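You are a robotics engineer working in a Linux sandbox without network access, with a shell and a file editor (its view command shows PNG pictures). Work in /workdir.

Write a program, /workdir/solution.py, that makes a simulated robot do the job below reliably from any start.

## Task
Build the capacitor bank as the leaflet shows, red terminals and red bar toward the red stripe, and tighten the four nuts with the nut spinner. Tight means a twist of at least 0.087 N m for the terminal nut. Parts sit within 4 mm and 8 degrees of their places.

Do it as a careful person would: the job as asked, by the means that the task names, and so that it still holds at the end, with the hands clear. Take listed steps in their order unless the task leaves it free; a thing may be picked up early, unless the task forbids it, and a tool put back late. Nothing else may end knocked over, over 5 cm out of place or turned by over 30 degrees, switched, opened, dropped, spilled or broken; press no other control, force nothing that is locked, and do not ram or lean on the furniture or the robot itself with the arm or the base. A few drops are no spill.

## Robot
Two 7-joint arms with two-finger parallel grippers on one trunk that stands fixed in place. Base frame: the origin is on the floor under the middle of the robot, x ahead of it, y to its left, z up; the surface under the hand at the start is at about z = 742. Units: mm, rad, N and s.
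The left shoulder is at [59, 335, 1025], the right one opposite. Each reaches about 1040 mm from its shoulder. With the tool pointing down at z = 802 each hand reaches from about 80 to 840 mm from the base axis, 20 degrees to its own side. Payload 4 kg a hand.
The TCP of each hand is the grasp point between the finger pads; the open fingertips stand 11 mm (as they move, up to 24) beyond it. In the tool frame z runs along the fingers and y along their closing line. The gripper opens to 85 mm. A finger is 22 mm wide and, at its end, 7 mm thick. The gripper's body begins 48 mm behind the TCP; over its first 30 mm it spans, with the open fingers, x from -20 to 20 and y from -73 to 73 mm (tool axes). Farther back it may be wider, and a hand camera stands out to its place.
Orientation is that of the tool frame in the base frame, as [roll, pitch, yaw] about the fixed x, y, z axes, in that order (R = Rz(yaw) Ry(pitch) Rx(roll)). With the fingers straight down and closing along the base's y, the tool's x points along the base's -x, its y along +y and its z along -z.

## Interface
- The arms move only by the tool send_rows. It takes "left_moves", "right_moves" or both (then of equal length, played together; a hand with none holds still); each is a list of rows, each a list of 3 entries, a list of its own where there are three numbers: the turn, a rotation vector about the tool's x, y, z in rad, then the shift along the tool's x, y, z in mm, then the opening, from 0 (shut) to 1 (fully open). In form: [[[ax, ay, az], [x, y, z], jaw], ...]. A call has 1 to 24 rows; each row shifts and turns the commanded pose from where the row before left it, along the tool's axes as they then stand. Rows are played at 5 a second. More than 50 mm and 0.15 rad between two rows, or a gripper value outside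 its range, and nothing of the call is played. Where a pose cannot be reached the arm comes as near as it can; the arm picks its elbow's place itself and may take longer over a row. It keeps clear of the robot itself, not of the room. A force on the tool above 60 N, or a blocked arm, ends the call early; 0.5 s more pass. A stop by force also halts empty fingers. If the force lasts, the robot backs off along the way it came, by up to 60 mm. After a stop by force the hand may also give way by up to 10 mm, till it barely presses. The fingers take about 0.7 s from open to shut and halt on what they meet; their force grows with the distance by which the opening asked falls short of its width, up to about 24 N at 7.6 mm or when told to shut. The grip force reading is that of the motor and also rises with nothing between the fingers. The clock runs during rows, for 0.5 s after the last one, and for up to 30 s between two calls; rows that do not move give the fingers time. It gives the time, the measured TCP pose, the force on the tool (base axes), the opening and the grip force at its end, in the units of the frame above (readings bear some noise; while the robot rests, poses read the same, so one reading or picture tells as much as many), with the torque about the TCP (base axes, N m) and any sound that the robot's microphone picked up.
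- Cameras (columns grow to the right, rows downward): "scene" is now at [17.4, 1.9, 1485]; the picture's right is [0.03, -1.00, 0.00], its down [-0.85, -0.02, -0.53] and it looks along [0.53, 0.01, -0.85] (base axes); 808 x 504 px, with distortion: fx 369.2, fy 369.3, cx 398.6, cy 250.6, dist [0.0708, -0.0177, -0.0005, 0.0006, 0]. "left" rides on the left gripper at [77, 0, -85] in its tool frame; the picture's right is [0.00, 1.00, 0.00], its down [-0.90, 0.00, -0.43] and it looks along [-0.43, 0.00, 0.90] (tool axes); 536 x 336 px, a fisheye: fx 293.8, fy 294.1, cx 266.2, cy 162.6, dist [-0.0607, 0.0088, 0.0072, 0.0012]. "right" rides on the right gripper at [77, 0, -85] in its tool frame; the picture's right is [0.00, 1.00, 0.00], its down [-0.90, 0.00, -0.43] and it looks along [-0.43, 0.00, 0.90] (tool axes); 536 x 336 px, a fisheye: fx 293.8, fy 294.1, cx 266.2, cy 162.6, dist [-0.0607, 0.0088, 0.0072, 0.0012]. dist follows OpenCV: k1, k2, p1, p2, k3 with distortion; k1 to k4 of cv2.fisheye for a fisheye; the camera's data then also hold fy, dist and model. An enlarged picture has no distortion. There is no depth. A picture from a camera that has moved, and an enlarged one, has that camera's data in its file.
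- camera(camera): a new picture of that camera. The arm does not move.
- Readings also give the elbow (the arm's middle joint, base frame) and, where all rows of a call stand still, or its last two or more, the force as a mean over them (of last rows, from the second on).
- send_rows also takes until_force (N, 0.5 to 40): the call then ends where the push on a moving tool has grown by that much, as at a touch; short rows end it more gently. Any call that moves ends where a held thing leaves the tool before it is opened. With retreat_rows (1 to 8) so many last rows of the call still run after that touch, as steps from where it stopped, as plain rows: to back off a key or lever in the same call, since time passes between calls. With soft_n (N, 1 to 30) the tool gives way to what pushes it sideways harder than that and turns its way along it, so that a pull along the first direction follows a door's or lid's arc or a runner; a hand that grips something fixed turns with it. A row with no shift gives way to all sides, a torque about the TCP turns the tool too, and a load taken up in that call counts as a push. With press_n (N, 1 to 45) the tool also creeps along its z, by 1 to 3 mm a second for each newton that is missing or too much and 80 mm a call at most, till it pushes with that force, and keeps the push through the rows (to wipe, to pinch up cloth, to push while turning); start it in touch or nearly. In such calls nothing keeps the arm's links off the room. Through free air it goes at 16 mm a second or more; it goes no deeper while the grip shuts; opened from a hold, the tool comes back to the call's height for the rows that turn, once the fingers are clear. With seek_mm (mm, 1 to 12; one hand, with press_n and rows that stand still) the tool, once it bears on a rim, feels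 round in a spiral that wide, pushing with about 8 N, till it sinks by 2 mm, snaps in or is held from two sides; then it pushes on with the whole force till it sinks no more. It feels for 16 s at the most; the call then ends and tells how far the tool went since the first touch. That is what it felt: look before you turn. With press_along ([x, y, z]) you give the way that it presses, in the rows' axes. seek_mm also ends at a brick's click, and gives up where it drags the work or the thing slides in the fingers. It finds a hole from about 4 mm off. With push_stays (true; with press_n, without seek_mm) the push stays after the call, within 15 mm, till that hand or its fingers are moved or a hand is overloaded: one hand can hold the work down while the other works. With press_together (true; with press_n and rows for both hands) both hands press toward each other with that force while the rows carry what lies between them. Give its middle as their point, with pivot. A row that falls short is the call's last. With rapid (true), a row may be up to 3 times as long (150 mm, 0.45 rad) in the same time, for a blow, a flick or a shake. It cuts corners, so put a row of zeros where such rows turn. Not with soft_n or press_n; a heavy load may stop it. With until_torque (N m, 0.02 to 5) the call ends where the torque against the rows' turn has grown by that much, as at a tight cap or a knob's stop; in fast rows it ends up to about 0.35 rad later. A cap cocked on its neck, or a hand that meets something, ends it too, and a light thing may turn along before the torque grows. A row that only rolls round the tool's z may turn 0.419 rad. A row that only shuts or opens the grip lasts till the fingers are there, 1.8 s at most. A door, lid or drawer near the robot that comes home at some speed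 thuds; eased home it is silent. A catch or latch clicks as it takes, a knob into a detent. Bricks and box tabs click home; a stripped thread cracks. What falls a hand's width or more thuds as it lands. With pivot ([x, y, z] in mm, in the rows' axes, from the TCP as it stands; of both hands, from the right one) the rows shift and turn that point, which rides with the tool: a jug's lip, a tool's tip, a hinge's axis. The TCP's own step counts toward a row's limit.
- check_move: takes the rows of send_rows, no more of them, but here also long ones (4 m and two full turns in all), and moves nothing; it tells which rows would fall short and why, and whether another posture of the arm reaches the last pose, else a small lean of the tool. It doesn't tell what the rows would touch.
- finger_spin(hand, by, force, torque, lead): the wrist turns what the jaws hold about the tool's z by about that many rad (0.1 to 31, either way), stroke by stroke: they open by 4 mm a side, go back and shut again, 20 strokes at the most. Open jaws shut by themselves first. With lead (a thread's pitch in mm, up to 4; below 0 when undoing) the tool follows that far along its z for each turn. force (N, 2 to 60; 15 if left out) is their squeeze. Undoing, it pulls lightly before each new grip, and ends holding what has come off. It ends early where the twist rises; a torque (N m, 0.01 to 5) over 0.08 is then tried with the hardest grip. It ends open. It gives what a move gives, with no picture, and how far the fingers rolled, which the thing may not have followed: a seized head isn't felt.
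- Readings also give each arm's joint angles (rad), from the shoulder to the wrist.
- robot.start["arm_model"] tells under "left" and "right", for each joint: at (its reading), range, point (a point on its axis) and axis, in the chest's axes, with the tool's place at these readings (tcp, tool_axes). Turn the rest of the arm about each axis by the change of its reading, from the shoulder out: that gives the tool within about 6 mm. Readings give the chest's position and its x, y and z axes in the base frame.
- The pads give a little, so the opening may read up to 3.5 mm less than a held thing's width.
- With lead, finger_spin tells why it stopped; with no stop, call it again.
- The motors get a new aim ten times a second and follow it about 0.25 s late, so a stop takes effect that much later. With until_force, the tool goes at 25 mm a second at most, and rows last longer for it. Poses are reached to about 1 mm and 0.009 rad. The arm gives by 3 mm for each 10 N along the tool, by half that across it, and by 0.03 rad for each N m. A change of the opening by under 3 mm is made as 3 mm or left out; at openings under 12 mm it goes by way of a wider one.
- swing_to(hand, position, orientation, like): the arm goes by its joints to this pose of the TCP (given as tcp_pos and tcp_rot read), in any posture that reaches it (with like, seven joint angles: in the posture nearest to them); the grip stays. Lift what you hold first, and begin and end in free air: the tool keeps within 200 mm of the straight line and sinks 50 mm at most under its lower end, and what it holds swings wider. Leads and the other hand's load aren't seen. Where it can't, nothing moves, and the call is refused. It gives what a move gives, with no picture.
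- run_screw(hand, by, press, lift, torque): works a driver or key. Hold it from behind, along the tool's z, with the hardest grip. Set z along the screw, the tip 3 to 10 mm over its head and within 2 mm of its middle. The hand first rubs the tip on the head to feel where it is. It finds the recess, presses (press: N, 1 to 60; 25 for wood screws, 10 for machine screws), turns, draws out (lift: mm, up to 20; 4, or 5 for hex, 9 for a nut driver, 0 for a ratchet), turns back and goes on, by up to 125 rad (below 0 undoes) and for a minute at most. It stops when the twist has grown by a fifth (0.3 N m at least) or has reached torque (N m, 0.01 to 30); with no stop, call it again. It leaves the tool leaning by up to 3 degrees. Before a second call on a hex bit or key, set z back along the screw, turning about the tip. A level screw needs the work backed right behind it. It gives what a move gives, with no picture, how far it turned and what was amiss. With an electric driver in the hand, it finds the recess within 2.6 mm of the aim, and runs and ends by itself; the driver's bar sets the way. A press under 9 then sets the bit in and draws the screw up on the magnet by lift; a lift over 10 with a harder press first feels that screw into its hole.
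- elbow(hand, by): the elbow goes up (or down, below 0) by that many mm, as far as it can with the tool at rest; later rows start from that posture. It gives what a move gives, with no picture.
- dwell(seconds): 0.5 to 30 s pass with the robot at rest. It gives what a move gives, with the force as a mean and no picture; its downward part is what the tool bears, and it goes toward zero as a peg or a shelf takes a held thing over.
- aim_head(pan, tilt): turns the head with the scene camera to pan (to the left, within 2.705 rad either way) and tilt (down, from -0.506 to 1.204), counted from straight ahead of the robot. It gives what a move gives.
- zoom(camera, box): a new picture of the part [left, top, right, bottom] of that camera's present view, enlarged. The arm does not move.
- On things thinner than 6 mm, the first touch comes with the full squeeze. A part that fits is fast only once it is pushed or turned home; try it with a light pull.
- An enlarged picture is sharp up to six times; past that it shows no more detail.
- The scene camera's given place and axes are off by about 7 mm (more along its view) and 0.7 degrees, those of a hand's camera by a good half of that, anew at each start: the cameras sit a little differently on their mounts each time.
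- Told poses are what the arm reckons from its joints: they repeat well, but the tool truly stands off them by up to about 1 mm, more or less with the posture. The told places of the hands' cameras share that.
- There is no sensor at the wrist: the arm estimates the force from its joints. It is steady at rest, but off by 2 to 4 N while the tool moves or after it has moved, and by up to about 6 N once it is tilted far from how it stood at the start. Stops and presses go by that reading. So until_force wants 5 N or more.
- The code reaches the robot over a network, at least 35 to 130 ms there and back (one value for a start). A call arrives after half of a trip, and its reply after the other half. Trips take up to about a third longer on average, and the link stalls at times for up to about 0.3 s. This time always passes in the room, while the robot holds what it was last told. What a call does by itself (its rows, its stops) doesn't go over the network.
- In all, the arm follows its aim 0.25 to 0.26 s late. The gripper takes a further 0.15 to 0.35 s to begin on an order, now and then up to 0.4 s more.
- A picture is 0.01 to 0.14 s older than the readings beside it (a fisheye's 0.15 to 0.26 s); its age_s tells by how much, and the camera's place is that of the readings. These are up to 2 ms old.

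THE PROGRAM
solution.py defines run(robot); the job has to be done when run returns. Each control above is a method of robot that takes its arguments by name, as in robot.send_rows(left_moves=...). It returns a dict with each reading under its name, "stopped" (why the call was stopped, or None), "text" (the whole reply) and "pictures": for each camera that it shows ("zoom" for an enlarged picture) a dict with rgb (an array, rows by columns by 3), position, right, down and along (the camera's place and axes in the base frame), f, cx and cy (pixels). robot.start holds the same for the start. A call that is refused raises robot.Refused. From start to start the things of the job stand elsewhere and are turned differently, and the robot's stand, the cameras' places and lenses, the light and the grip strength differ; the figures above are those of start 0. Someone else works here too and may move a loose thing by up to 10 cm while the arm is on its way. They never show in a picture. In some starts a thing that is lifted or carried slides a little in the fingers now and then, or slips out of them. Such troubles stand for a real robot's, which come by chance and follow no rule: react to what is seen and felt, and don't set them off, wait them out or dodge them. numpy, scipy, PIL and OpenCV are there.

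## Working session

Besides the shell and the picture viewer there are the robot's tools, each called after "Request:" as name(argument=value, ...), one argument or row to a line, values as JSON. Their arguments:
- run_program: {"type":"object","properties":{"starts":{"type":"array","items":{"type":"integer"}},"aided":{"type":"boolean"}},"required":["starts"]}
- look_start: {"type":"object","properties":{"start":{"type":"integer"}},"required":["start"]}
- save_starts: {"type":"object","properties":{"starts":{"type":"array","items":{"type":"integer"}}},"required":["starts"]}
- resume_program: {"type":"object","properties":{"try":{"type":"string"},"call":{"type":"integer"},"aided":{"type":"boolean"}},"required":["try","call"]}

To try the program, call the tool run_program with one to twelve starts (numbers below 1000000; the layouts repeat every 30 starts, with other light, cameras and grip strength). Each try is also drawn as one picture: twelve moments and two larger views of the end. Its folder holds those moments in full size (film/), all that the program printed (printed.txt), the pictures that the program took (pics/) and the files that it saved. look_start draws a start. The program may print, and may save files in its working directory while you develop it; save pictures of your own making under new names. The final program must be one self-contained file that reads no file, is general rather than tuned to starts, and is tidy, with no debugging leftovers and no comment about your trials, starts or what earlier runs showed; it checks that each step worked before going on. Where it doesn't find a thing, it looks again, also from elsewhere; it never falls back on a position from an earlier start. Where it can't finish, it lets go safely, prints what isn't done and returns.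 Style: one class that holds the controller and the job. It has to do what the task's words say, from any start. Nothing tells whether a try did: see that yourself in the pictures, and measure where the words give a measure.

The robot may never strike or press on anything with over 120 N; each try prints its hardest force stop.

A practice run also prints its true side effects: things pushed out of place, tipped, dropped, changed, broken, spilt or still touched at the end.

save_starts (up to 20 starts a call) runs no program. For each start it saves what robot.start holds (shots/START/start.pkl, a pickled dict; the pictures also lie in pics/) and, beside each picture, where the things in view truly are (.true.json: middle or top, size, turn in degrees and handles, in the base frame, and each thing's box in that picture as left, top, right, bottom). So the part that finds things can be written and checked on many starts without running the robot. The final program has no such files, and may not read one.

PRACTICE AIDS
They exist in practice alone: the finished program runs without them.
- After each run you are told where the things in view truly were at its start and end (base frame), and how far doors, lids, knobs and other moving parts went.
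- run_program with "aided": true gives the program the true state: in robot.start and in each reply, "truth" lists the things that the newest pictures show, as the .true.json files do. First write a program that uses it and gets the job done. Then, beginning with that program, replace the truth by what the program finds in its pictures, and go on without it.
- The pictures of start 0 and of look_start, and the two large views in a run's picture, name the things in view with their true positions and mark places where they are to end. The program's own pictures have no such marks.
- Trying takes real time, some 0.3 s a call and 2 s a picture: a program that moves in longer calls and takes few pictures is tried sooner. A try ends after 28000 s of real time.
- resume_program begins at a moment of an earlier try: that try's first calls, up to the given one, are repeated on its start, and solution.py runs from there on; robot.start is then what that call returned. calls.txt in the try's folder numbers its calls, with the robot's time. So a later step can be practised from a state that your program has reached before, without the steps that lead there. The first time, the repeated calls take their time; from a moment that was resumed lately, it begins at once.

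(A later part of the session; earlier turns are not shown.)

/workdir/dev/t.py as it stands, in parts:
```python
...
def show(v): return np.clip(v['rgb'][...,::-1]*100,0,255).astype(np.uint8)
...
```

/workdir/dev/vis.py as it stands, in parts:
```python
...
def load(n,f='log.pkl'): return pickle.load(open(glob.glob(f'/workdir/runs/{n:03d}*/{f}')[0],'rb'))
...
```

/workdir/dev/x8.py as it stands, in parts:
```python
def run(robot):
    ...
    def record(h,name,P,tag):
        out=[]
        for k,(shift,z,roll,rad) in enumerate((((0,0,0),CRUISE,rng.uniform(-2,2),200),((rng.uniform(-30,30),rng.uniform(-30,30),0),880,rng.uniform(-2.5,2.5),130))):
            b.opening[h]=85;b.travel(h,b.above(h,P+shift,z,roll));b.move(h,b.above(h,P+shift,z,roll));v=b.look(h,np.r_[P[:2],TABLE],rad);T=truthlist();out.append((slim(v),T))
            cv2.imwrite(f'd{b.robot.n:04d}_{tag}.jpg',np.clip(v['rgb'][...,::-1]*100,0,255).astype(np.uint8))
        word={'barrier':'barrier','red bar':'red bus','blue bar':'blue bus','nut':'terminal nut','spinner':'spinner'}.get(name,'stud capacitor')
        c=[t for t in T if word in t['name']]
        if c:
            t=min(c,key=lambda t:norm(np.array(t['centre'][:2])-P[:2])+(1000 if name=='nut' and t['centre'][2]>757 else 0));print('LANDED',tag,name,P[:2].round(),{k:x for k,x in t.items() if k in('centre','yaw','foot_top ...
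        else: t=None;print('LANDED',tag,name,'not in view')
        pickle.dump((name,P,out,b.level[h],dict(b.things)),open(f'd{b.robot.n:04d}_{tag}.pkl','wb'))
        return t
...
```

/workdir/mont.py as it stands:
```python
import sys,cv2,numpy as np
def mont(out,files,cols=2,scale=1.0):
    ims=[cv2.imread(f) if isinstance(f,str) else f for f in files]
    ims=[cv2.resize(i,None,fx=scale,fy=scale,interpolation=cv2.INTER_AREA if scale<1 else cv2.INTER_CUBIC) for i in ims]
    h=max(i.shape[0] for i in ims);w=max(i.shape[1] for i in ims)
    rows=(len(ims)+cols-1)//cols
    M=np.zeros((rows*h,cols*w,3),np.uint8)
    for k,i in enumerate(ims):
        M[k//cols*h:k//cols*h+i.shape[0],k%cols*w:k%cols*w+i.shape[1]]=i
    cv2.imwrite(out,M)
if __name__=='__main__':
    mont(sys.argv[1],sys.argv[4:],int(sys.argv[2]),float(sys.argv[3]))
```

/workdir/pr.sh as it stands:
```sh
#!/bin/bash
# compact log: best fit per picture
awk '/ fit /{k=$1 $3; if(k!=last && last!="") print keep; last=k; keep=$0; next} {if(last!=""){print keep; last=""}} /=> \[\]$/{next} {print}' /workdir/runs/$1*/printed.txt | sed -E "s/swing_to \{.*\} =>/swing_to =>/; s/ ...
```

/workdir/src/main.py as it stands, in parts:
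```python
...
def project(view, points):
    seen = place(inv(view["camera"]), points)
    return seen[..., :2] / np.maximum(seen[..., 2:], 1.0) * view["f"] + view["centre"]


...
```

```bash
cd /workdir; grep -h -n LANDED runs/019_*/printed.txt | wc -l; for d in runs/019_*; do grep LANDED $d/printed.txt | sed "s/^/$(basename $d | cut -c10-) /" ; done | awk '{print}' | sed -E "s/'//g; s/LANDED //; s/centre/c/; s/foot_top_z/z/" | grep -vE "z: \[742, (838|769|768|764|747)\]" | cut -c1-170
```

```text
76
30 natural_nut nut [580. 134.] {c: [603.0, 103.0, 744.0], size: [10.0, 12.0, 5.0], yaw: -120.0, z: [742.0, 746.0]}
30 natural_nut nut [580.  91.] {c: [603.0, 103.0, 744.0], size: [10.0, 12.0, 5.0], yaw: -120.0, z: [742.0, 746.0]}
30 natural_nut nut [579.  48.] {c: [603.0, 103.0, 744.0], size: [10.0, 12.0, 5.0], yaw: -120.0, z: [742.0, 746.0]}
30 natural_bluebar blue bar [368. 234.] {c: [368.0, 234.0, 755.0], size: [82.0, 14.0, 27.0], yaw: -157.0, z: [742.0, 769.0]}
30 tilted_bluebar blue bar [ 325. -181.] {c: [290.0, -131.0, 755.0], size: [82.0, 14.0, 27.0], yaw: -142.0, z: [742.0, 769.0]}
30 natural_capacitor1 capacitor 1 [429. -86.] {c: [429.0, -86.0, 790.0], size: [50.0, 50.0, 96.0], yaw: 19.0, z: [742.0, 838.0]}
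30 tilted_capacitor1 capacitor 1 [ 362. -109.] {c: [293.0, -174.0, 766.0], size: [50.0, 50.0, 96.0], yaw: -90.0, z: [738.0, 795.0]}
30 natural_capacitor2 capacitor 2 [625. 276.] {c: [624.0, 276.0, 790.0], size: [50.0, 50.0, 96.0], yaw: 128.0, z: [742.0, 838.0]}
30 tilted_capacitor2 capacitor 2 [ 363. -112.] {c: [272.0, -135.0, 766.0], size: [50.0, 50.0, 96.0], yaw: -88.0, z: [731.0, 802.0]}
31 natural_nut nut [552.  66.] {c: [547.0, 57.0, 755.0], size: [10.0, 12.0, 5.0], yaw: -94.0, z: [750.0, 761.0]}
31 natural_nut nut [555.  24.] {c: [570.0, 15.0, 752.0], size: [10.0, 12.0, 5.0], yaw: -166.0, z: [750.0, 754.0]}
31 natural_nut nut [561. -17.] {c: [535.0, -3.0, 744.0], size: [10.0, 12.0, 5.0], yaw: 49.0, z: [742.0, 746.0]}
31 natural_barrier barrier [485. 314.] {c: [485.0, 314.0, 753.0], size: [92.0, 46.0, 22.0], yaw: -87.0, z: [742.0, 764.0]}
31 tilted_barrier barrier [495. -76.] {c: [468.0, -108.0, 753.0], size: [92.0, 46.0, 22.0], yaw: -39.0, z: [742.0, 764.0]}
31 natural_bluebar blue bar [323. -79.] {c: [330.0, -76.0, 755.0], size: [82.0, 14.0, 27.0], yaw: 128.0, z: [742.0, 769.0]}
31 tilted_bluebar blue bar [ 335. -126.] {c: [403.0, -127.0, 749.0], size: [82.0, 14.0, 27.0], yaw: 85.0, z: [742.0, 756.0]}
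31 natural_capacitor1 capacitor 1 [293. 248.] {c: [368.0, 263.0, 766.0], size: [50.0, 50.0, 96.0], yaw: 102.0, z: [731.0, 802.0]}
31 natural_capacitor2 capacitor 2 [431. 218.] {c: [341.0, 179.0, 766.0], size: [50.0, 50.0, 96.0], yaw: 147.0, z: [738.0, 795.0]}
33 natural_nut nut [452.  45.] {c: [452.0, 45.0, 760.0], size: [10.0, 12.0, 5.0], yaw: -74.0, z: [758.0, 762.0]}
33 natural_nut nut [451.  45.] {c: [465.0, 32.0, 752.0], size: [10.0, 12.0, 5.0], yaw: 169.0, z: [750.0, 754.0]}
33 natural_nut nut [463.   5.] {c: [465.0, 32.0, 752.0], size: [10.0, 12.0, 5.0], yaw: 169.0, z: [750.0, 754.0]}
33 natural_redbar red bar [ 435. -163.] {c: [435.0, -162.0, 755.0], size: [82.0, 14.0, 27.0], yaw: 76.0, z: [742.0, 769.0]}
33 tilted_redbar red bar [265.  94.] {c: [358.0, 110.0, 755.0], size: [82.0, 14.0, 27.0], yaw: -58.0, z: [742.0, 769.0]}
33 natural_bluebar blue bar [338. -18.] {c: [336.0, -18.0, 755.0], size: [82.0, 14.0, 27.0], yaw: -168.0, z: [742.0, 769.0]}
33 tilted_bluebar blue bar [285.  17.] {c: [-12.0, -216.0, 53.0], size: [82.0, 14.0, 27.0], yaw: -148.0, z: [46.0, 60.0]}
33 natural_capacitor1 capacitor 1 [ 340. -101.] {c: [338.0, -101.0, 790.0], size: [50.0, 50.0, 96.0], yaw: -147.0, z: [742.0, 838.0]}
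33 tilted_capacitor1 capacitor 1 [ 361. -192.] {c: [278.0, -178.0, 766.0], size: [50.0, 50.0, 96.0], yaw: -100.0, z: [738.0, 795.0]}
33 natural_capacitor2 capacitor 2 [366. 201.] {c: [367.0, 200.0, 790.0], size: [50.0, 50.0, 96.0], yaw: -6.0, z: [742.0, 838.0]}
33 tilted_capacitor2 capacitor 2 [ 354. -184.] {c: [257.0, -225.0, 766.0], size: [50.0, 50.0, 96.0], yaw: -112.0, z: [733.0, 800.0]}
37 natural_nut nut [580.  39.] {c: [507.0, 13.0, 744.0], size: [10.0, 12.0, 5.0], yaw: 68.0, z: [742.0, 746.0]}
37 natural_nut nut [597.   1.] {c: [607.0, 12.0, 755.0], size: [10.0, 12.0, 5.0], yaw: 32.0, z: [747.0, 762.0]}
37 natural_nut nut [616. -36.] {c: [625.0, -37.0, 752.0], size: [10.0, 12.0, 5.0], yaw: -100.0, z: [750.0, 754.0]}
37 natural_barrier barrier [ 540. -158.] {c: [558.0, -139.0, 751.0], size: [92.0, 46.0, 22.0], yaw: -47.0, z: [727.0, 774.0]}
37 natural_redbar red bar [ 406. -161.] {c: [399.0, -172.0, 749.0], size: [82.0, 14.0, 27.0], yaw: -70.0, z: [742.0, 756.0]}
37 natural_bluebar blue bar [ 334. -138.] {c: [572.0, -192.0, 749.0], size: [82.0, 14.0, 27.0], yaw: 105.0, z: [742.0, 756.0]}
37 natural_capacitor1 capacitor 1 [430. -34.] {c: [430.0, -35.0, 790.0], size: [50.0, 50.0, 96.0], yaw: 98.0, z: [742.0, 838.0]}
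37 tilted_capacitor1 capacitor 1 [ 354. -233.] {c: [282.0, -194.0, 766.0], size: [50.0, 50.0, 96.0], yaw: -116.0, z: [738.0, 795.0]}
37 natural_capacitor2 capacitor 2 [561. 132.] {c: [561.0, 133.0, 790.0], size: [50.0, 50.0, 96.0], yaw: -16.0, z: [742.0, 838.0]}
37 tilted_capacitor2 capacitor 2 [ 343. -245.] {c: [281.0, -193.0, 766.0], size: [50.0, 50.0, 96.0], yaw: -115.0, z: [738.0, 795.0]}
38 natural_nut nut [524. 180.] {c: [575.0, 186.0, 744.0], size: [10.0, 12.0, 5.0], yaw: -116.0, z: [742.0, 746.0]}
38 natural_nut nut [550. 147.] {c: [556.0, 136.0, 752.0], size: [10.0, 12.0, 5.0], yaw: 111.0, z: [750.0, 754.0]}
38 natural_nut nut [577. 115.] {c: [561.0, 123.0, 752.0], size: [10.0, 12.0, 5.0], yaw: 140.0, z: [750.0, 754.0]}
38 natural_barrier barrier [ 465. -141.] {c: [466.0, -141.0, 753.0], size: [92.0, 46.0, 22.0], yaw: -104.0, z: [742.0, 764.0]}
38 natural_redbar red bar [434. 180.] {c: [475.0, 231.0, 755.0], size: [82.0, 14.0, 27.0], yaw: 142.0, z: [742.0, 769.0]}
38 tilted_redbar red bar [461. 165.] {c: [509.0, 186.0, 763.0], size: [82.0, 14.0, 27.0], yaw: -67.0, z: [750.0, 777.0]}
38 natural_bluebar blue bar [586. -49.] {c: [586.0, -49.0, 755.0], size: [82.0, 14.0, 27.0], yaw: 121.0, z: [742.0, 769.0]}
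38 tilted_bluebar blue bar [ 486. -110.] {c: [500.0, -106.0, 744.0], size: [82.0, 14.0, 27.0], yaw: 162.0, z: [732.0, 755.0]}
38 natural_capacitor2 capacitor 2 [453.  27.] {c: [453.0, 26.0, 790.0], size: [50.0, 50.0, 96.0], yaw: 89.0, z: [742.0, 838.0]}
38 tilted_capacitor2 capacitor 2 [361. 168.] {c: [311.0, 230.0, 790.0], size: [50.0, 50.0, 96.0], yaw: -42.0, z: [742.0, 838.0]}
39 natural_nut nut [592.  40.] {c: [538.0, -47.0, 744.0], size: [10.0, 12.0, 5.0], yaw: -95.0, z: [742.0, 746.0]}
39 natural_nut nut [595.  -2.] {c: [538.0, -47.0, 744.0], size: [10.0, 12.0, 5.0], yaw: -95.0, z: [742.0, 746.0]}
39 natural_nut nut [599.  -1.] {c: [633.0, 48.0, 747.0], size: [10.0, 12.0, 5.0], yaw: -57.0, z: [739.0, 754.0]}
39 natural_redbar red bar [ 447. -208.] {c: [446.0, -209.0, 755.0], size: [82.0, 14.0, 27.0], yaw: -122.0, z: [742.0, 769.0]}
39 tilted_redbar red bar [299.  64.] {c: [300.0, 55.0, 744.0], size: [82.0, 14.0, 27.0], yaw: -2.0, z: [732.0, 755.0]}
39 natural_bluebar blue bar [ 344. -118.] {c: [346.0, -119.0, 755.0], size: [82.0, 14.0, 27.0], yaw: -3.0, z: [742.0, 769.0]}
39 natural_capacitor1 capacitor 1 [552. 110.] {c: [551.0, 109.0, 790.0], size: [50.0, 50.0, 96.0], yaw: -114.0, z: [742.0, 838.0]}
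39 tilted_capacitor1 capacitor 1 [ 317. -211.] {c: [291.0, -133.0, 766.0], size: [50.0, 50.0, 96.0], yaw: -161.0, z: [738.0, 795.0]}
39 natural_capacitor2 capacitor 2 [543. 209.] {c: [544.0, 210.0, 790.0], size: [50.0, 50.0, 96.0], yaw: 54.0, z: [742.0, 838.0]}
39 tilted_capacitor2 capacitor 2 [ 355. -176.] {c: [361.0, -85.0, 766.0], size: [50.0, 50.0, 96.0], yaw: 81.0, z: [738.0, 795.0]}
40 natural_nut nut [549.  58.] {c: [540.0, 53.0, 752.0], size: [10.0, 12.0, 5.0], yaw: -29.0, z: [750.0, 754.0]}
40 natural_nut nut [550.  17.] {c: [540.0, 53.0, 752.0], size: [10.0, 12.0, 5.0], yaw: -29.0, z: [750.0, 754.0]}
40 natural_nut nut [549. -26.] {c: [580.0, -32.0, 744.0], size: [10.0, 12.0, 5.0], yaw: 176.0, z: [742.0, 746.0]}
40 natural_redbar red bar [366. 222.] {c: [324.0, 227.0, 755.0], size: [82.0, 14.0, 27.0], yaw: -76.0, z: [742.0, 769.0]}
40 natural_bluebar blue bar [613.  74.] {c: [615.0, 73.0, 755.0], size: [82.0, 14.0, 27.0], yaw: 119.0, z: [742.0, 769.0]}
40 tilted_bluebar blue bar [289.  16.] {c: [311.0, 78.0, 744.0], size: [82.0, 14.0, 27.0], yaw: -20.0, z: [732.0, 755.0]}
40 natural_capacitor2 capacitor 2 [508. 130.] {c: [507.0, 128.0, 790.0], size: [50.0, 50.0, 96.0], yaw: 24.0, z: [742.0, 838.0]}
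40 tilted_capacitor2 capacitor 2 [ 290. -261.] {c: [302.0, -178.0, 766.0], size: [50.0, 50.0, 96.0], yaw: 177.0, z: [738.0, 795.0]}
43 natural_nut nut [540. 169.] {c: [524.0, 166.0, 752.0], size: [10.0, 12.0, 5.0], yaw: -83.0, z: [750.0, 754.0]}
43 natural_nut nut [547. 126.] {c: [535.0, 143.0, 752.0], size: [10.0, 12.0, 5.0], yaw: 152.0, z: [750.0, 754.0]}
43 natural_nut nut [556.  86.] {c: [545.0, 113.0, 755.0], size: [10.0, 12.0, 5.0], yaw: -72.0, z: [747.0, 762.0]}
43 natural_barrier barrier [293.  32.] {c: [292.0, 33.0, 753.0], size: [92.0, 46.0, 22.0], yaw: 124.0, z: [742.0, 764.0]}
43 natural_redbar red bar [586. -69.] {c: [587.0, -70.0, 755.0], size: [82.0, 14.0, 27.0], yaw: 146.0, z: [742.0, 769.0]}
43 natural_capacitor1 capacitor 1 [ 464. -147.] {c: [464.0, -147.0, 790.0], size: [50.0, 50.0, 96.0], yaw: -149.0, z: [742.0, 838.0]}
43 tilted_capacitor1 capacitor 1 [ 288. -263.] {c: [372.0, -192.0, 766.0], size: [50.0, 50.0, 96.0], yaw: -39.0, z: [737.0, 796.0]}
43 natural_capacitor2 capacitor 2 [417. 187.] {c: [418.0, 187.0, 790.0], size: [50.0, 50.0, 96.0], yaw: 77.0, z: [742.0, 838.0]}
43 tilted_capacitor2 capacitor 2 [ 268. -256.] {c: [310.0, -176.0, 790.0], size: [50.0, 50.0, 96.0], yaw: 35.0, z: [742.0, 838.0]}
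```

```bash
cd /workdir; cat > dev/d9.py <<'E'
from t import *
def dl(s,tag):
    out=[]
    for f in sorted(glob.glob(f'/workdir/runs/019_start{s}/d*_{tag}.pkl')):
        name,P,vs,level,things=pickle.load(open(f,'rb'))
        for v,_ in vs: v['rgb']=v['rgb'].astype(np.float32)
        out.append((name,P,vs,level,things))
    return out
def crop(v,c,r=70,n=330):
    u=project(v,np.array(c,float));h=r*v['f']/norm(v['camera'][:3,3]-c)
    im=cv2.getRectSubPix(show(v),(int(2*h),int(2*h)),tuple(map(float,u)));return cv2.resize(im,(n,n),interpolation=cv2.INTER_CUBIC)
CASES=[(31,'natural_capacitor1',0,(368,263,766),80),(31,'natural_capacitor2',0,(341,179,766),80),(39,'tilted_capacitor2',0,(361,-85,766),80),(43,'tilted_capacitor1',0,(372,-192,766),80),
(37,'natural_barrier',0,(558,-139,751),70),(37,'natural_redbar',0,(399,-172,749),60),(31,'tilted_bluebar',0,(403,-127,749),60),(38,'tilted_bluebar',0,(500,-106,744),60),(39,'tilted_redbar',0,(300,55,744),60),
(31,'natural_nut',0,(547,57,755),35),(37,'natural_nut',1,(607,12,755),35),(39,'natural_nut',2,(633,48,747),35)]
if __name__=='__main__':
  ims=[]
  for s,tag,k,c,r in CASES:
    name,P,vs,level,things=dl(s,tag)[k]
    for v,_ in vs: ims.append(crop(v,c,r,250))
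  mont('/workdir/pics/fallen.png',ims,6)
E
cd dev; python3 d9.py
```

```text
(no output)
```

View /workdir/pics/fallen.png

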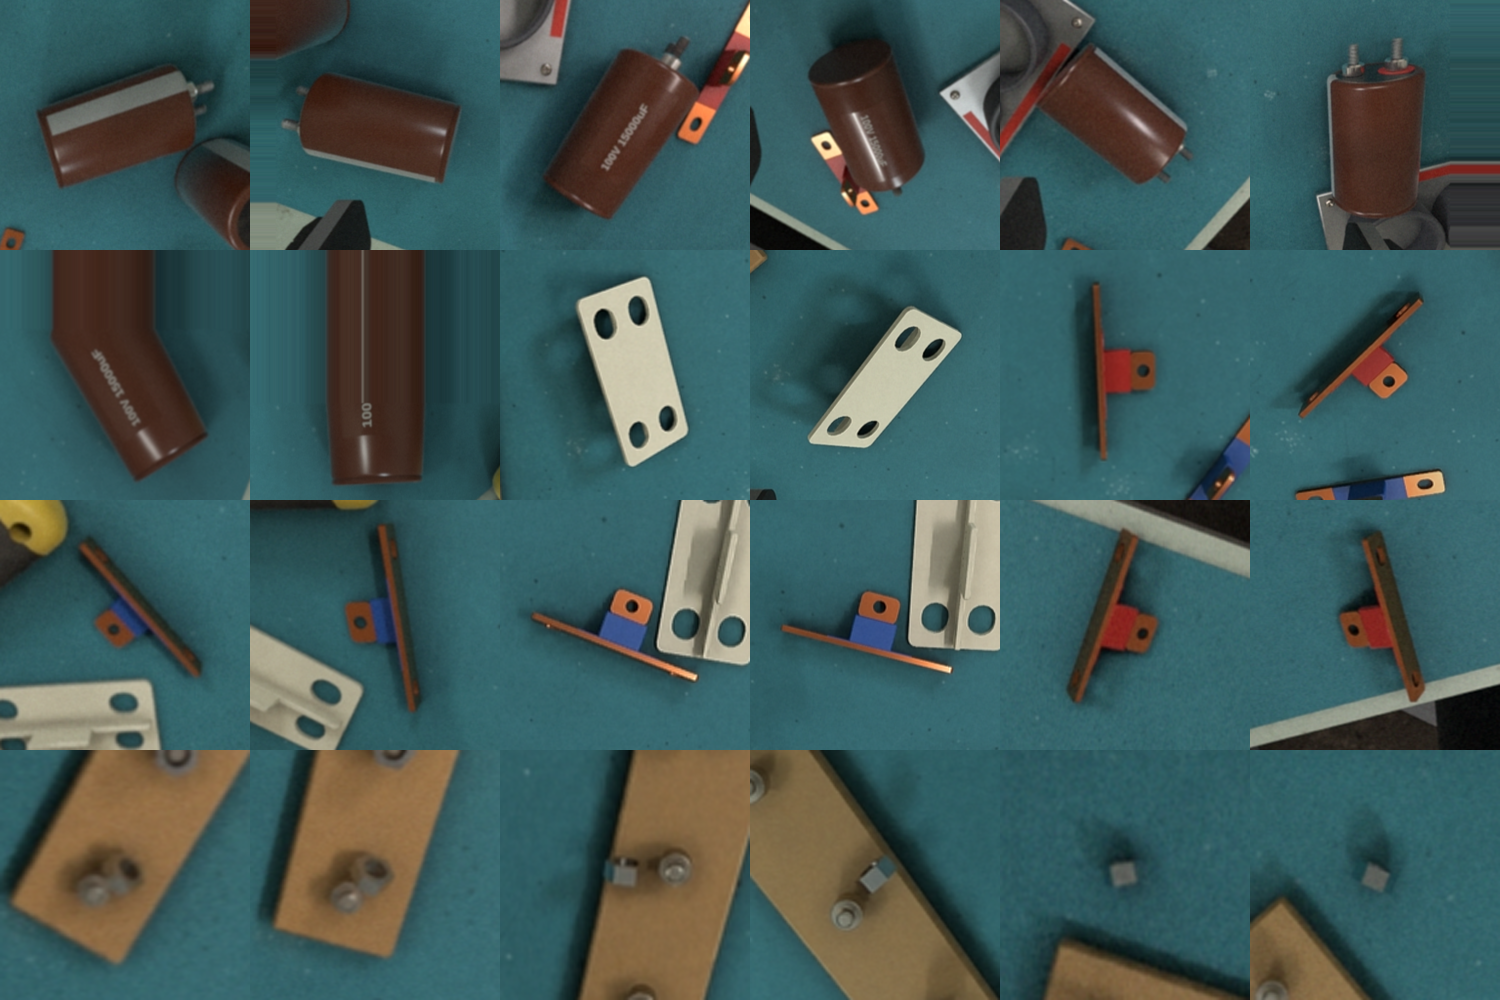

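```bash
cd /workdir; ./pr.sh 018_start4 260 | head -30; echo; ./pr.sh 018_start71 200 | tail -32 | head -24; echo; ./pr.sh 018_start72 200 | tail -30 | head -22; cat dev/ik.py | head -60
```

```text
began at 11961.64
[6 t34 r57] survey -> None
Trouble: it found no way there; nothing moved
   [13] fit plate q=0.90 (445.7 247.1 739.0 | -110.8) d=(-2.3 -0.1 -3.0 | 1.2)
   [34] fit plate q=0.86 (446.4 251.6 741.6 | -110.8) d=(-4.4 -1.0 2.6 | -0.0) mount (-1.6 -2.6 -4.6 | 0.1 0.2 0.1)
[34 t80 r143] calibrate left plate -> True
[34 t80 r143] sight left plate [448. 256. 742.] -> True
[38 t95 r170] survey -> None
Trouble: it found no way there; nothing moved
   [45] fit plate q=0.90 (445.9 251.6 741.6 | -110.8) d=(-2.8 -0.1 0.0 | 1.2)
[45 t115 r200] sight left plate [448. 256. 742.] -> True
[49 t120 r211] survey -> None
Trouble: it found no way there; nothing moved
[50 t129 r223] attempt prepare -> False
=== MARK prepare  call 51 t 130.1
[53 t137 r235] attempt clear_hands -> True
=== MARK clear_hands  call 54 t 138.0
Not done: finding the plate; mounting the capacitor 1; mounting the capacitor 2; mounting the barrier; mounting the red bar; mounting the blue bar; starting nut 1; starting nut 2; starting nut 3; starting nut 4; straightening the capacitor 1; straightening the

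[218 t366 r547] sight right plate [ 330. -320.  742.] -> False
[224 t375 r556] sight left plate [500. 220. 742.] -> False
   [228] fit plate q=0.64 (476.1 -17.1 741.3 | -93.9) d=(0.2 -2.8 0.0 | -1.9)
[228 t379 r563] sight left plate [500.  40. 742.] -> True
   [232] fit red bar q=0.86 (693.3 -31.4 741.3 | 83.7) d=(-0.4 -0.3 0.0 | -0.3)
[232 t383 r569] sight left red bar [684. -32. 742.] -> True
[232 t383 r569] plan red bar -> [-0.60, left, (0.0 -5.2 39.8 | 180.0 0.0 0.0), 0]
[232 t383 r569] plan red bar -> [-0.60, left, (0.0 -5.2 39.8 | 180.0 0.0 0.0), 0]
Trouble: the left hand did not arrive (out of reach)
[241 t403 r590] sight left plate [476.15 -17.14 741.25] -> False
[245 t410 r599] survey -> None
[249 t418 r609] sight left plate [468. -16. 742.] -> False
[253 t425 r618] survey -> None
[257 t432 r625] sight left plate [468. -16. 742.] -> False
[261 t437 r630] sight left plate [330. 220. 742.] -> False
   [265] fit plate q=0.05 (446.2 -11.6 741.3 | 84.5) d=(1.9 -3.0 0.0 | 4.5)
[265 t442 r635] sight left plate [330.  40. 742.] -> False
[269 t446 r640] sight left plate [ 330. -140.  742.] -> False
[275 t458 r654] sight right plate [ 330. -320.  742.] -> False
[281 t466 r663] sight left plate [500. 220. 742.] -> False
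   [285] fit plate q=0.63 (476.0 -17.0 741.3 | -93.9) d=(0.1 -3.0 0.0 | -1.9)
[285 t470 r669] sight left plate [500.  40. 742.] -> True
   [289] fit red bar q=0.75 (693.3 -31.4 741.3 | 83.8) d=(-0.4 -0.4 0.0 | -0.2)
[289 t475 r675] sight left red bar [684. -32. 742.] -> True

[493 t764 r1088] survey -> None
[495 t767 r1094] survey -> None
[497 t770 r1100] survey -> None
[501 t777 r1108] sight left red bar [330. 220. 742.] -> False
[505 t782 r1114] sight left red bar [330.  40. 742.] -> False
[509 t786 r1120] sight left red bar [ 330. -140.  742.] -> False
[515 t797 r1133] sight right red bar [ 330. -320.  742.] -> False
[521 t806 r1144] sight left red bar [500. 220. 742.] -> False
[525 t811 r1151] sight left red bar [500.  40. 742.] -> False
   [529] fit red bar q=0.94 (487.9 -116.5 741.8 | -94.2) d=(-0.6 0.9 0.0 | -2.2)
[529 t816 r1158] sight left red bar [ 500. -140.  742.] -> True
[529 t816 r1158] plan red bar -> [-1.16, left, (0.0 -5.2 39.8 | 180.0 0.0 0.0), 0]
[529 t816 r1158] plan red bar -> [-1.16, left, (0.0 -5.2 39.8 | 180.0 0.0 0.0), 0]
   [534] fit red bar q=0.89 (487.6 -116.4 741.8 | -94.1) d=(-0.0 -0.3 0.0 | 0.1)
[536 t831 r1176] lower left (482.4 -116.1 781.6 | -180.0 0.0 -94.1) -> 9.52 F [2.7, 1.8, 0.8] w 16.9
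[537 t832 r1178] pick left red bar (0.0 -5.2 39.8 | 180.0 0.0 0.0) -> False
   [541] fit red bar q=0.81 (488.4 -116.3 741.8 | 86.0) d=(-0.9 0.1 0.0 | 2.0)
[541 t836 r1183] sight left red bar [ 487.57 -116.43  741.81] -> True
[541 t836 r1183] plan red bar -> [-0.53, left, (0.0 -5.2 39.8 | 180.0 0.0 0.0), 0]
[541 t836 r1184] plan red bar -> [-0.53, left, (0.0 -5.2 39.8 | 180.0 0.0 0.0), 0]
   [546] fit red bar q=0.96 (488.5 -117.5 741.8 | -94.1) d=(1.2 0.1 0.0 | -0.1)
Trouble: the left hand did not arrive (out of reach)
from t import *
d=pickle.load(open('../shots/3/start.pkl','rb'));AM=d['arm_model']
def fk(h,q,full=False):
    m=AM[h];T=np.eye(4);pts=[]
    for a,p,x,q0 in zip(q,m['point'],m['axis'],m['at']):
        pts.append(place(T,p)+[0,0,1024.7]);T=T@frame(p)@frame(turn=np.array(x)/norm(x)*(a-q0))@frame(-np.array(p))
    E=np.eye(4);E[:3,:3]=np.array(m['tool_axes']).T;E[:3,3]=m['tcp'];T=frame((0,0,1024.7))@T@E
    return (T,np.array(pts)) if full else T
def ik(h,G,q):
    q=np.array(q,float);q0=q.copy();e=lambda q:(lambda D:np.r_[D[:3,3]/300,turn_of(D)])(inv(fk(h,q))@G)
    for i in range(80):
        r=e(q);J=np.column_stack([(e(q+1e-5*u)-r)/1e-5 for u in np.eye(7)]);Jp=J.T@inv(J@J.T+1e-3*np.eye(6))
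        dq=-Jp@r+(np.eye(7)-np.linalg.pinv(J)@J)@(q0-q)*.1*(i<60);q+=dq*min(1,.3/abs(dq).max())
    return q,norm(e(q))
if __name__=='__main__':
  for h,sg in(('right',1),('left',-1)):
    for H,psi in(((450,-20,1030),50),((450,-20,1030),70),((450,-20,1030),90),((420,0,1030),80)):
        H=np.array(H)*[1,sg,1];psi=np.radians(psi)*sg
        T0=downward(*H,psi+np.pi);q,_=ik(h,T0,[.7,.4,0,1.4,0,1.3,2.8*1] if 0 else [.68,.4,0,1.4,0,1.3,-2.5])
        G=T0@frame(turn=(0,-np.pi/2,0));out=[]
        qs=q.copy()
        for a in np.linspace(0,np.pi/2,7)[1:]: q,e=ik(h,T0@frame(turn=(0,-a,0)),q)
        path=np.array([fk(h,qs+(q-qs)*t)[:3,3] for t in np.linspace(0,1,9)])
        print(h,H,np.degrees(psi),'x',G[:3,0],'z',G[:3,2],'\n   q0',qs,'q',q,'%.3f'%e,'elbow',fk(h,q,1)[1][3],'dev',(path-H).min(0),(path-H).max(0))
```

```bash
cd /workdir; for r in 014 015 016 017; do echo == $r; cut -c1-210 runs/${r}_start43/printed.txt | grep -v " fit " | tail -28; done; ls runs/017_start43 | grep -v "^f0" | head -20
```

```text
== 014
[478 t960] turned tip [ 1.54 -0.15 -7.99] roll -0.88 F [0.0, 1.7, 1.2] T [-0.37, 0.02, 0.01] q7 0.958 [([444.0, 18.0, 839.0], 12.0), -93.0] []
   [479] send_rows {'press_n': 4, 'until_torque': 0.15} => []
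[479 t964] turned tip [-1.31 -1.22 -8.19] roll -2.63 F [-0.6, -0.5, 1.6] T [-0.18, -0.07, 0.01] q7 2.548 [([444.0, 18.0, 838.0], -47.0), -93.0] []
[480 t966] out tip [0.28 0.57 3.21] roll -2.58 F [-1.1, -0.2, -1.4] T [-0.08, -0.2, -0.07] q7 2.499 [([444.0, 18.0, 838.0], -47.0), -93.0] []
[482 t972] --- 7 over tip [ 1.07 -0.08  3.12] roll 2.60 F [-1.0, 1.0, -0.3] T [-0.32, -0.23, -0.13] q7 -2.08 [([444.0, 18.0, 838.0], -47.0), -93.0] []
   [483] send_rows {'until_force': 5} => ["stopped in row 4 (left hand): the force on the tool changed by as much as was asked; the commanded pose now lies on the row's line, as far along as the tool got"]
[483 t974] lower left (443.0 20.5 1033.4 | 180.0 0.0 109.6) 5 -> 2.71 F [-1.3, 0.6, 1.2] w 29.3
[483 t974] down tip [ 0.18 -0.25 -8.29] roll 2.60 F [-1.3, 0.6, 1.2] T [-0.1, -0.14, -0.04] q7 -2.07 [([444.0, 18.0, 838.0], -47.0), -93.0] ["stopped in row 4 (left hand): the force on the tool changed by as mu
   [484] send_rows {'press_n': 4, 'until_torque': 0.15} => []
[484 t978] turned tip [ 0.67  1.78 -8.5 ] roll 0.85 F [0.0, -0.2, 1.5] T [-0.12, -0.35, -0.08] q7 -0.555 [([444.0, 18.0, 838.0], -118.0), -93.0] []
   [485] send_rows {'press_n': 4, 'until_torque': 0.15} => []
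[485 t984] turned tip [-0.28 -0.54 -8.59] roll -0.89 F [-1.6, 0.8, 1.0] T [-0.25, -0.18, -0.06] q7 1.018 [([444.0, 18.0, 838.0], 179.0), -93.0] []
   [486] send_rows {'press_n': 4, 'until_torque': 0.15} => []
[486 t989] turned tip [ 0.08 -1.23 -8.59] roll -2.62 F [-1.2, -1.9, 3.3] T [-0.03, -0.18, 0.0] q7 2.587 [([444.0, 18.0, 838.0], 122.0), -93.0] []
[487 t991] out tip [0.47 0.41 2.41] roll -2.58 F [-0.4, -0.4, -1.9] T [0.0, -0.11, 0.02] q7 2.545 [([444.0, 18.0, 838.0], 122.0), -93.0] []
[489 t997] --- 8 over tip [0.07 0.73 1.31] roll 2.60 F [-1.6, 0.2, 0.3] T [-0.23, -0.18, -0.05] q7 -2.122 [([444.0, 18.0, 838.0], 122.0), -93.0] []
[490 t998] lower left (443.0 20.5 1033.4 | 180.0 0.0 109.6) 5 -> 2.41 F [-1.3, 0.9, 4.3] w 29.3
[490 t998] down tip [-0.8  -1.28 -8.58] roll 2.60 F [-1.3, 0.9, 4.3] T [-0.22, 0.0, -0.11] q7 -2.1 [([444.0, 18.0, 838.0], 122.0), -93.0] []
   [491] send_rows {'press_n': 4, 'until_torque': 0.15} => []
[491 t1005] turned tip [ 0.77  1.98 -8.8 ] roll 0.85 F [-0.4, 0.8, 2.5] T [-0.19, 0.05, -0.08] q7 -0.579 [([444.0, 18.0, 838.0], 45.0), -93.0] []
   [492] send_rows {'press_n': 4, 'until_torque': 0.15} => ['stopped in row 16 (left hand): the torque grew by the amount asked; the commanded pose is now the measured one']
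[492 t1010] turned tip [ 0.76  0.24 -8.99] roll -0.43 F [-1.2, -0.1, 2.1] T [-0.05, -0.24, -0.22] q7 0.574 [([444.0, 18.0, 837.0], -8.0), -93.0] ['stopped in row 16 (left hand): the torque grew by the amount as
[493 t1012] dwell tip [ 0.47 -0.05 -8.99] roll -0.43 F [-1.3, 0.1, 1.9] T [-0.05, -0.19, -0.21] q7 0.574 [([444.0, 18.0, 837.0], -8.0), -93.0] []
[494 t1012] more 0.04 tip [ 0.84  0.22 -8.99] roll -0.47 F [-0.9, -0.8, 1.8] T [0.04, -0.16, -0.19] q7 0.611 [([444.0, 18.0, 837.0], -8.0), -93.0] []
[495 t1013] more 0.08 tip [-0.69 -0.93 -8.89] roll -0.51 F [-0.7, 0.1, 1.1] T [-0.26, -0.2, -0.12] q7 0.648 [([444.0, 18.0, 837.0], -8.0), -93.0] []
[496 t1014] more 0.12 tip [-0.33 -0.37 -8.99] roll -0.55 F [-0.6, -0.4, 1.2] T [-0.36, -0.03, -0.05] q7 0.681 [([444.0, 18.0, 837.0], -8.0), -93.0] []
[497 t1016] out tip [0.24 1.93 3.62] roll -0.50 F [-0.4, 0.1, -0.5] T [-0.16, -0.1, -0.12] q7 0.632 [([444.0, 19.0, 837.0], -8.0), -93.0] []
      truth [('mp plate', [434.0, 51.0, 756.0], -93.0), ('inal nut', [425.0, 83.0, 837.0], -71.0), ('inal nut', [444.0, 19.0, 837.0], -8.0), (' spinner', [451.0, -9.0, 992.0], 171.0)]
== 015
== 016
== 017
[486 t1000 r406] check_hold left -> True (0.8 0.1 24.8 | 180.0 0.1 30.3)
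[486 t1000 r406] pick left nut (0.0 0.0 24.3 | 180.0 0.0 30.0) -> True
[486 t1000 r406] fetch nut [(447.8 80.9 842.1 | 0.0 0.0 -92.9), (447.8 80.9 842.1 | 0.0 0.0 87.1)] -> [left, 0]
[490 t1013 r432] sees left (448.1 80.2 866.9 | 180.0 0.0 115.8) [stud] -> True
[495 t1018 r442] check_hold left -> True (0.7 0.1 24.1 | 179.9 -0.1 30.3)
[498 t1020 r449] lower left (448.0 80.6 862.2 | 180.0 0.0 115.8) 5 -> 4.20 F [-1.7, -0.2, 2.5] w 10.1
[501 t1031 r483] grip left 14 -> 14.10 F [-0.4, 0.6, 1.2] w 14.1
[502 t1032 r484] let_go left 14 30 -> None
[504 t1033 r487] start_nut 4 -> None

[512 t1043 r503] sees left (435.9 82.5 828.9 | 180.0 0.0 -92.9) [plate, nut 1, nut 4] -> True
[517 t1050 r513] lower left (436.9 83.3 829.3 | -180.0 0.0 -95.8) -> -0.18 F [-0.8, -1.2, 2.8] w 64.0
[520 t1054 r519] grip left 0 -> 50.00 F [-1.4, -1.0, 2.2] w 50.0
[522 t1057 r527] grip left 64 -> 64.00 F [-0.8, -0.4, 2.4] w 64.0
[531 t1065 r541] sees left (436.5 82.2 829.3 | -180.0 0.0 -93.0) [plate, nut 1, nut 4] -> True
[535 t1072 r550] lower left (436.3 82.4 829.6 | 180.0 0.0 -94.9) -> -0.11 F [-1.0, 0.8, 3.0] w 64.0
[537 t1074 r554] grip left 0 -> 50.00 F [-0.8, 0.9, 2.7] w 50.0
[539 t1077 r560] grip left 64 -> 64.00 F [-0.8, -0.5, 1.3] w 64.0
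[548 t1085 r574] sees left (436.7 82.1 829.6 | -180.0 0.0 -92.9) [plate, nut 1, nut 4] -> True
[548 t1085 r574] straighten capacitor 1 -> None

[556 t1091 r585] sees left (433.3 20.1 829.9 | 180.0 0.0 -92.9) [plate, nut 3, nut 2] -> True
[560 t1098 r593] lower left (433.9 20.4 830.1 | -180.0 0.0 -95.6) -> -0.44 F [1.2, 0.0, 1.6] w 64.0
[562 t1100 r597] grip left 0 -> 50.00 F [0.6, 0.2, 1.2] w 50.0
[564 t1103 r605] grip left 64 -> 64.00 F [0.2, 0.2, 1.2] w 64.0
[573 t1112 r619] sees left (433.6 20.0 830.1 | 180.0 0.0 -92.8) [plate, nut 3, nut 2] -> True
[573 t1112 r619] straighten capacitor 2 -> None

calls.txt
film
film.png
pics
printed.txt
solution.py
state421.pkl
```

```bash
cd /workdir; wc -l runs/01[2-7]_start43/printed.txt; grep -h "stroke\|more\|crack" runs/013_start43/printed.txt runs/015_start43/printed.txt runs/016_start43/printed.txt runs/017_start43/printed.txt | cut -c1-240 | head -70; cat dev/x5.py | head -40
```

```text
  179 runs/012_start43/printed.txt
   86 runs/013_start43/printed.txt
  183 runs/014_start43/printed.txt
    0 runs/015_start43/printed.txt
    0 runs/016_start43/printed.txt
  108 runs/017_start43/printed.txt
  556 total
[389 t835 r88] stroke w0.5 L(0.9 0.4 -5.7) T(0.8 1.0 -6.7)@1.56! 0.26 0.16 0.21 idle -0.05 elbow [189.9, 281.1, 1421.9] 
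QUIET=True
def run(robot):
    b=begin(robot,('012',371));h='left';P=(4,15,25)[ticket()%3];out=open('log.txt','w')
    try:
        T=b.tool(h);ax=frame((-.14,.16,194.37));T0=downward(0,0,0,yaw_of(T));T0[:3,3]=(425.7,83.2,place(T,ax[:3,3])[2])-T0[:3,:3]@ax[:3,3]
        at=lambda a:lifted(T0,b.tool(h)[2,3]-T0[2,3])@ax@flat(0,0,0,a)@inv(ax)
        print('press',P,file=out)
        for a in np.r_[0,0,.1,.2,.3,.4,np.arange(.5,1.9,.05)]:
            b.play(h,[at(a)]*2,press_n=P);r=b.readings
            print('%.2f'%a,'F',r[h+'_force'],'T',r[h+'_wrist_torque'],'tip',(place(b.tool(h),ax[:3,3])-(425.7,83.2,836)).round(1),tr(b),said(b) or '',file=out)
        b.play(h,[at(a-.1)]*2,press_n=3);b.move(h,lifted(b.tool(h),25),5);print(tr(b),file=out)
    except Exception: traceback.print_exc(file=sys.stdout)
```

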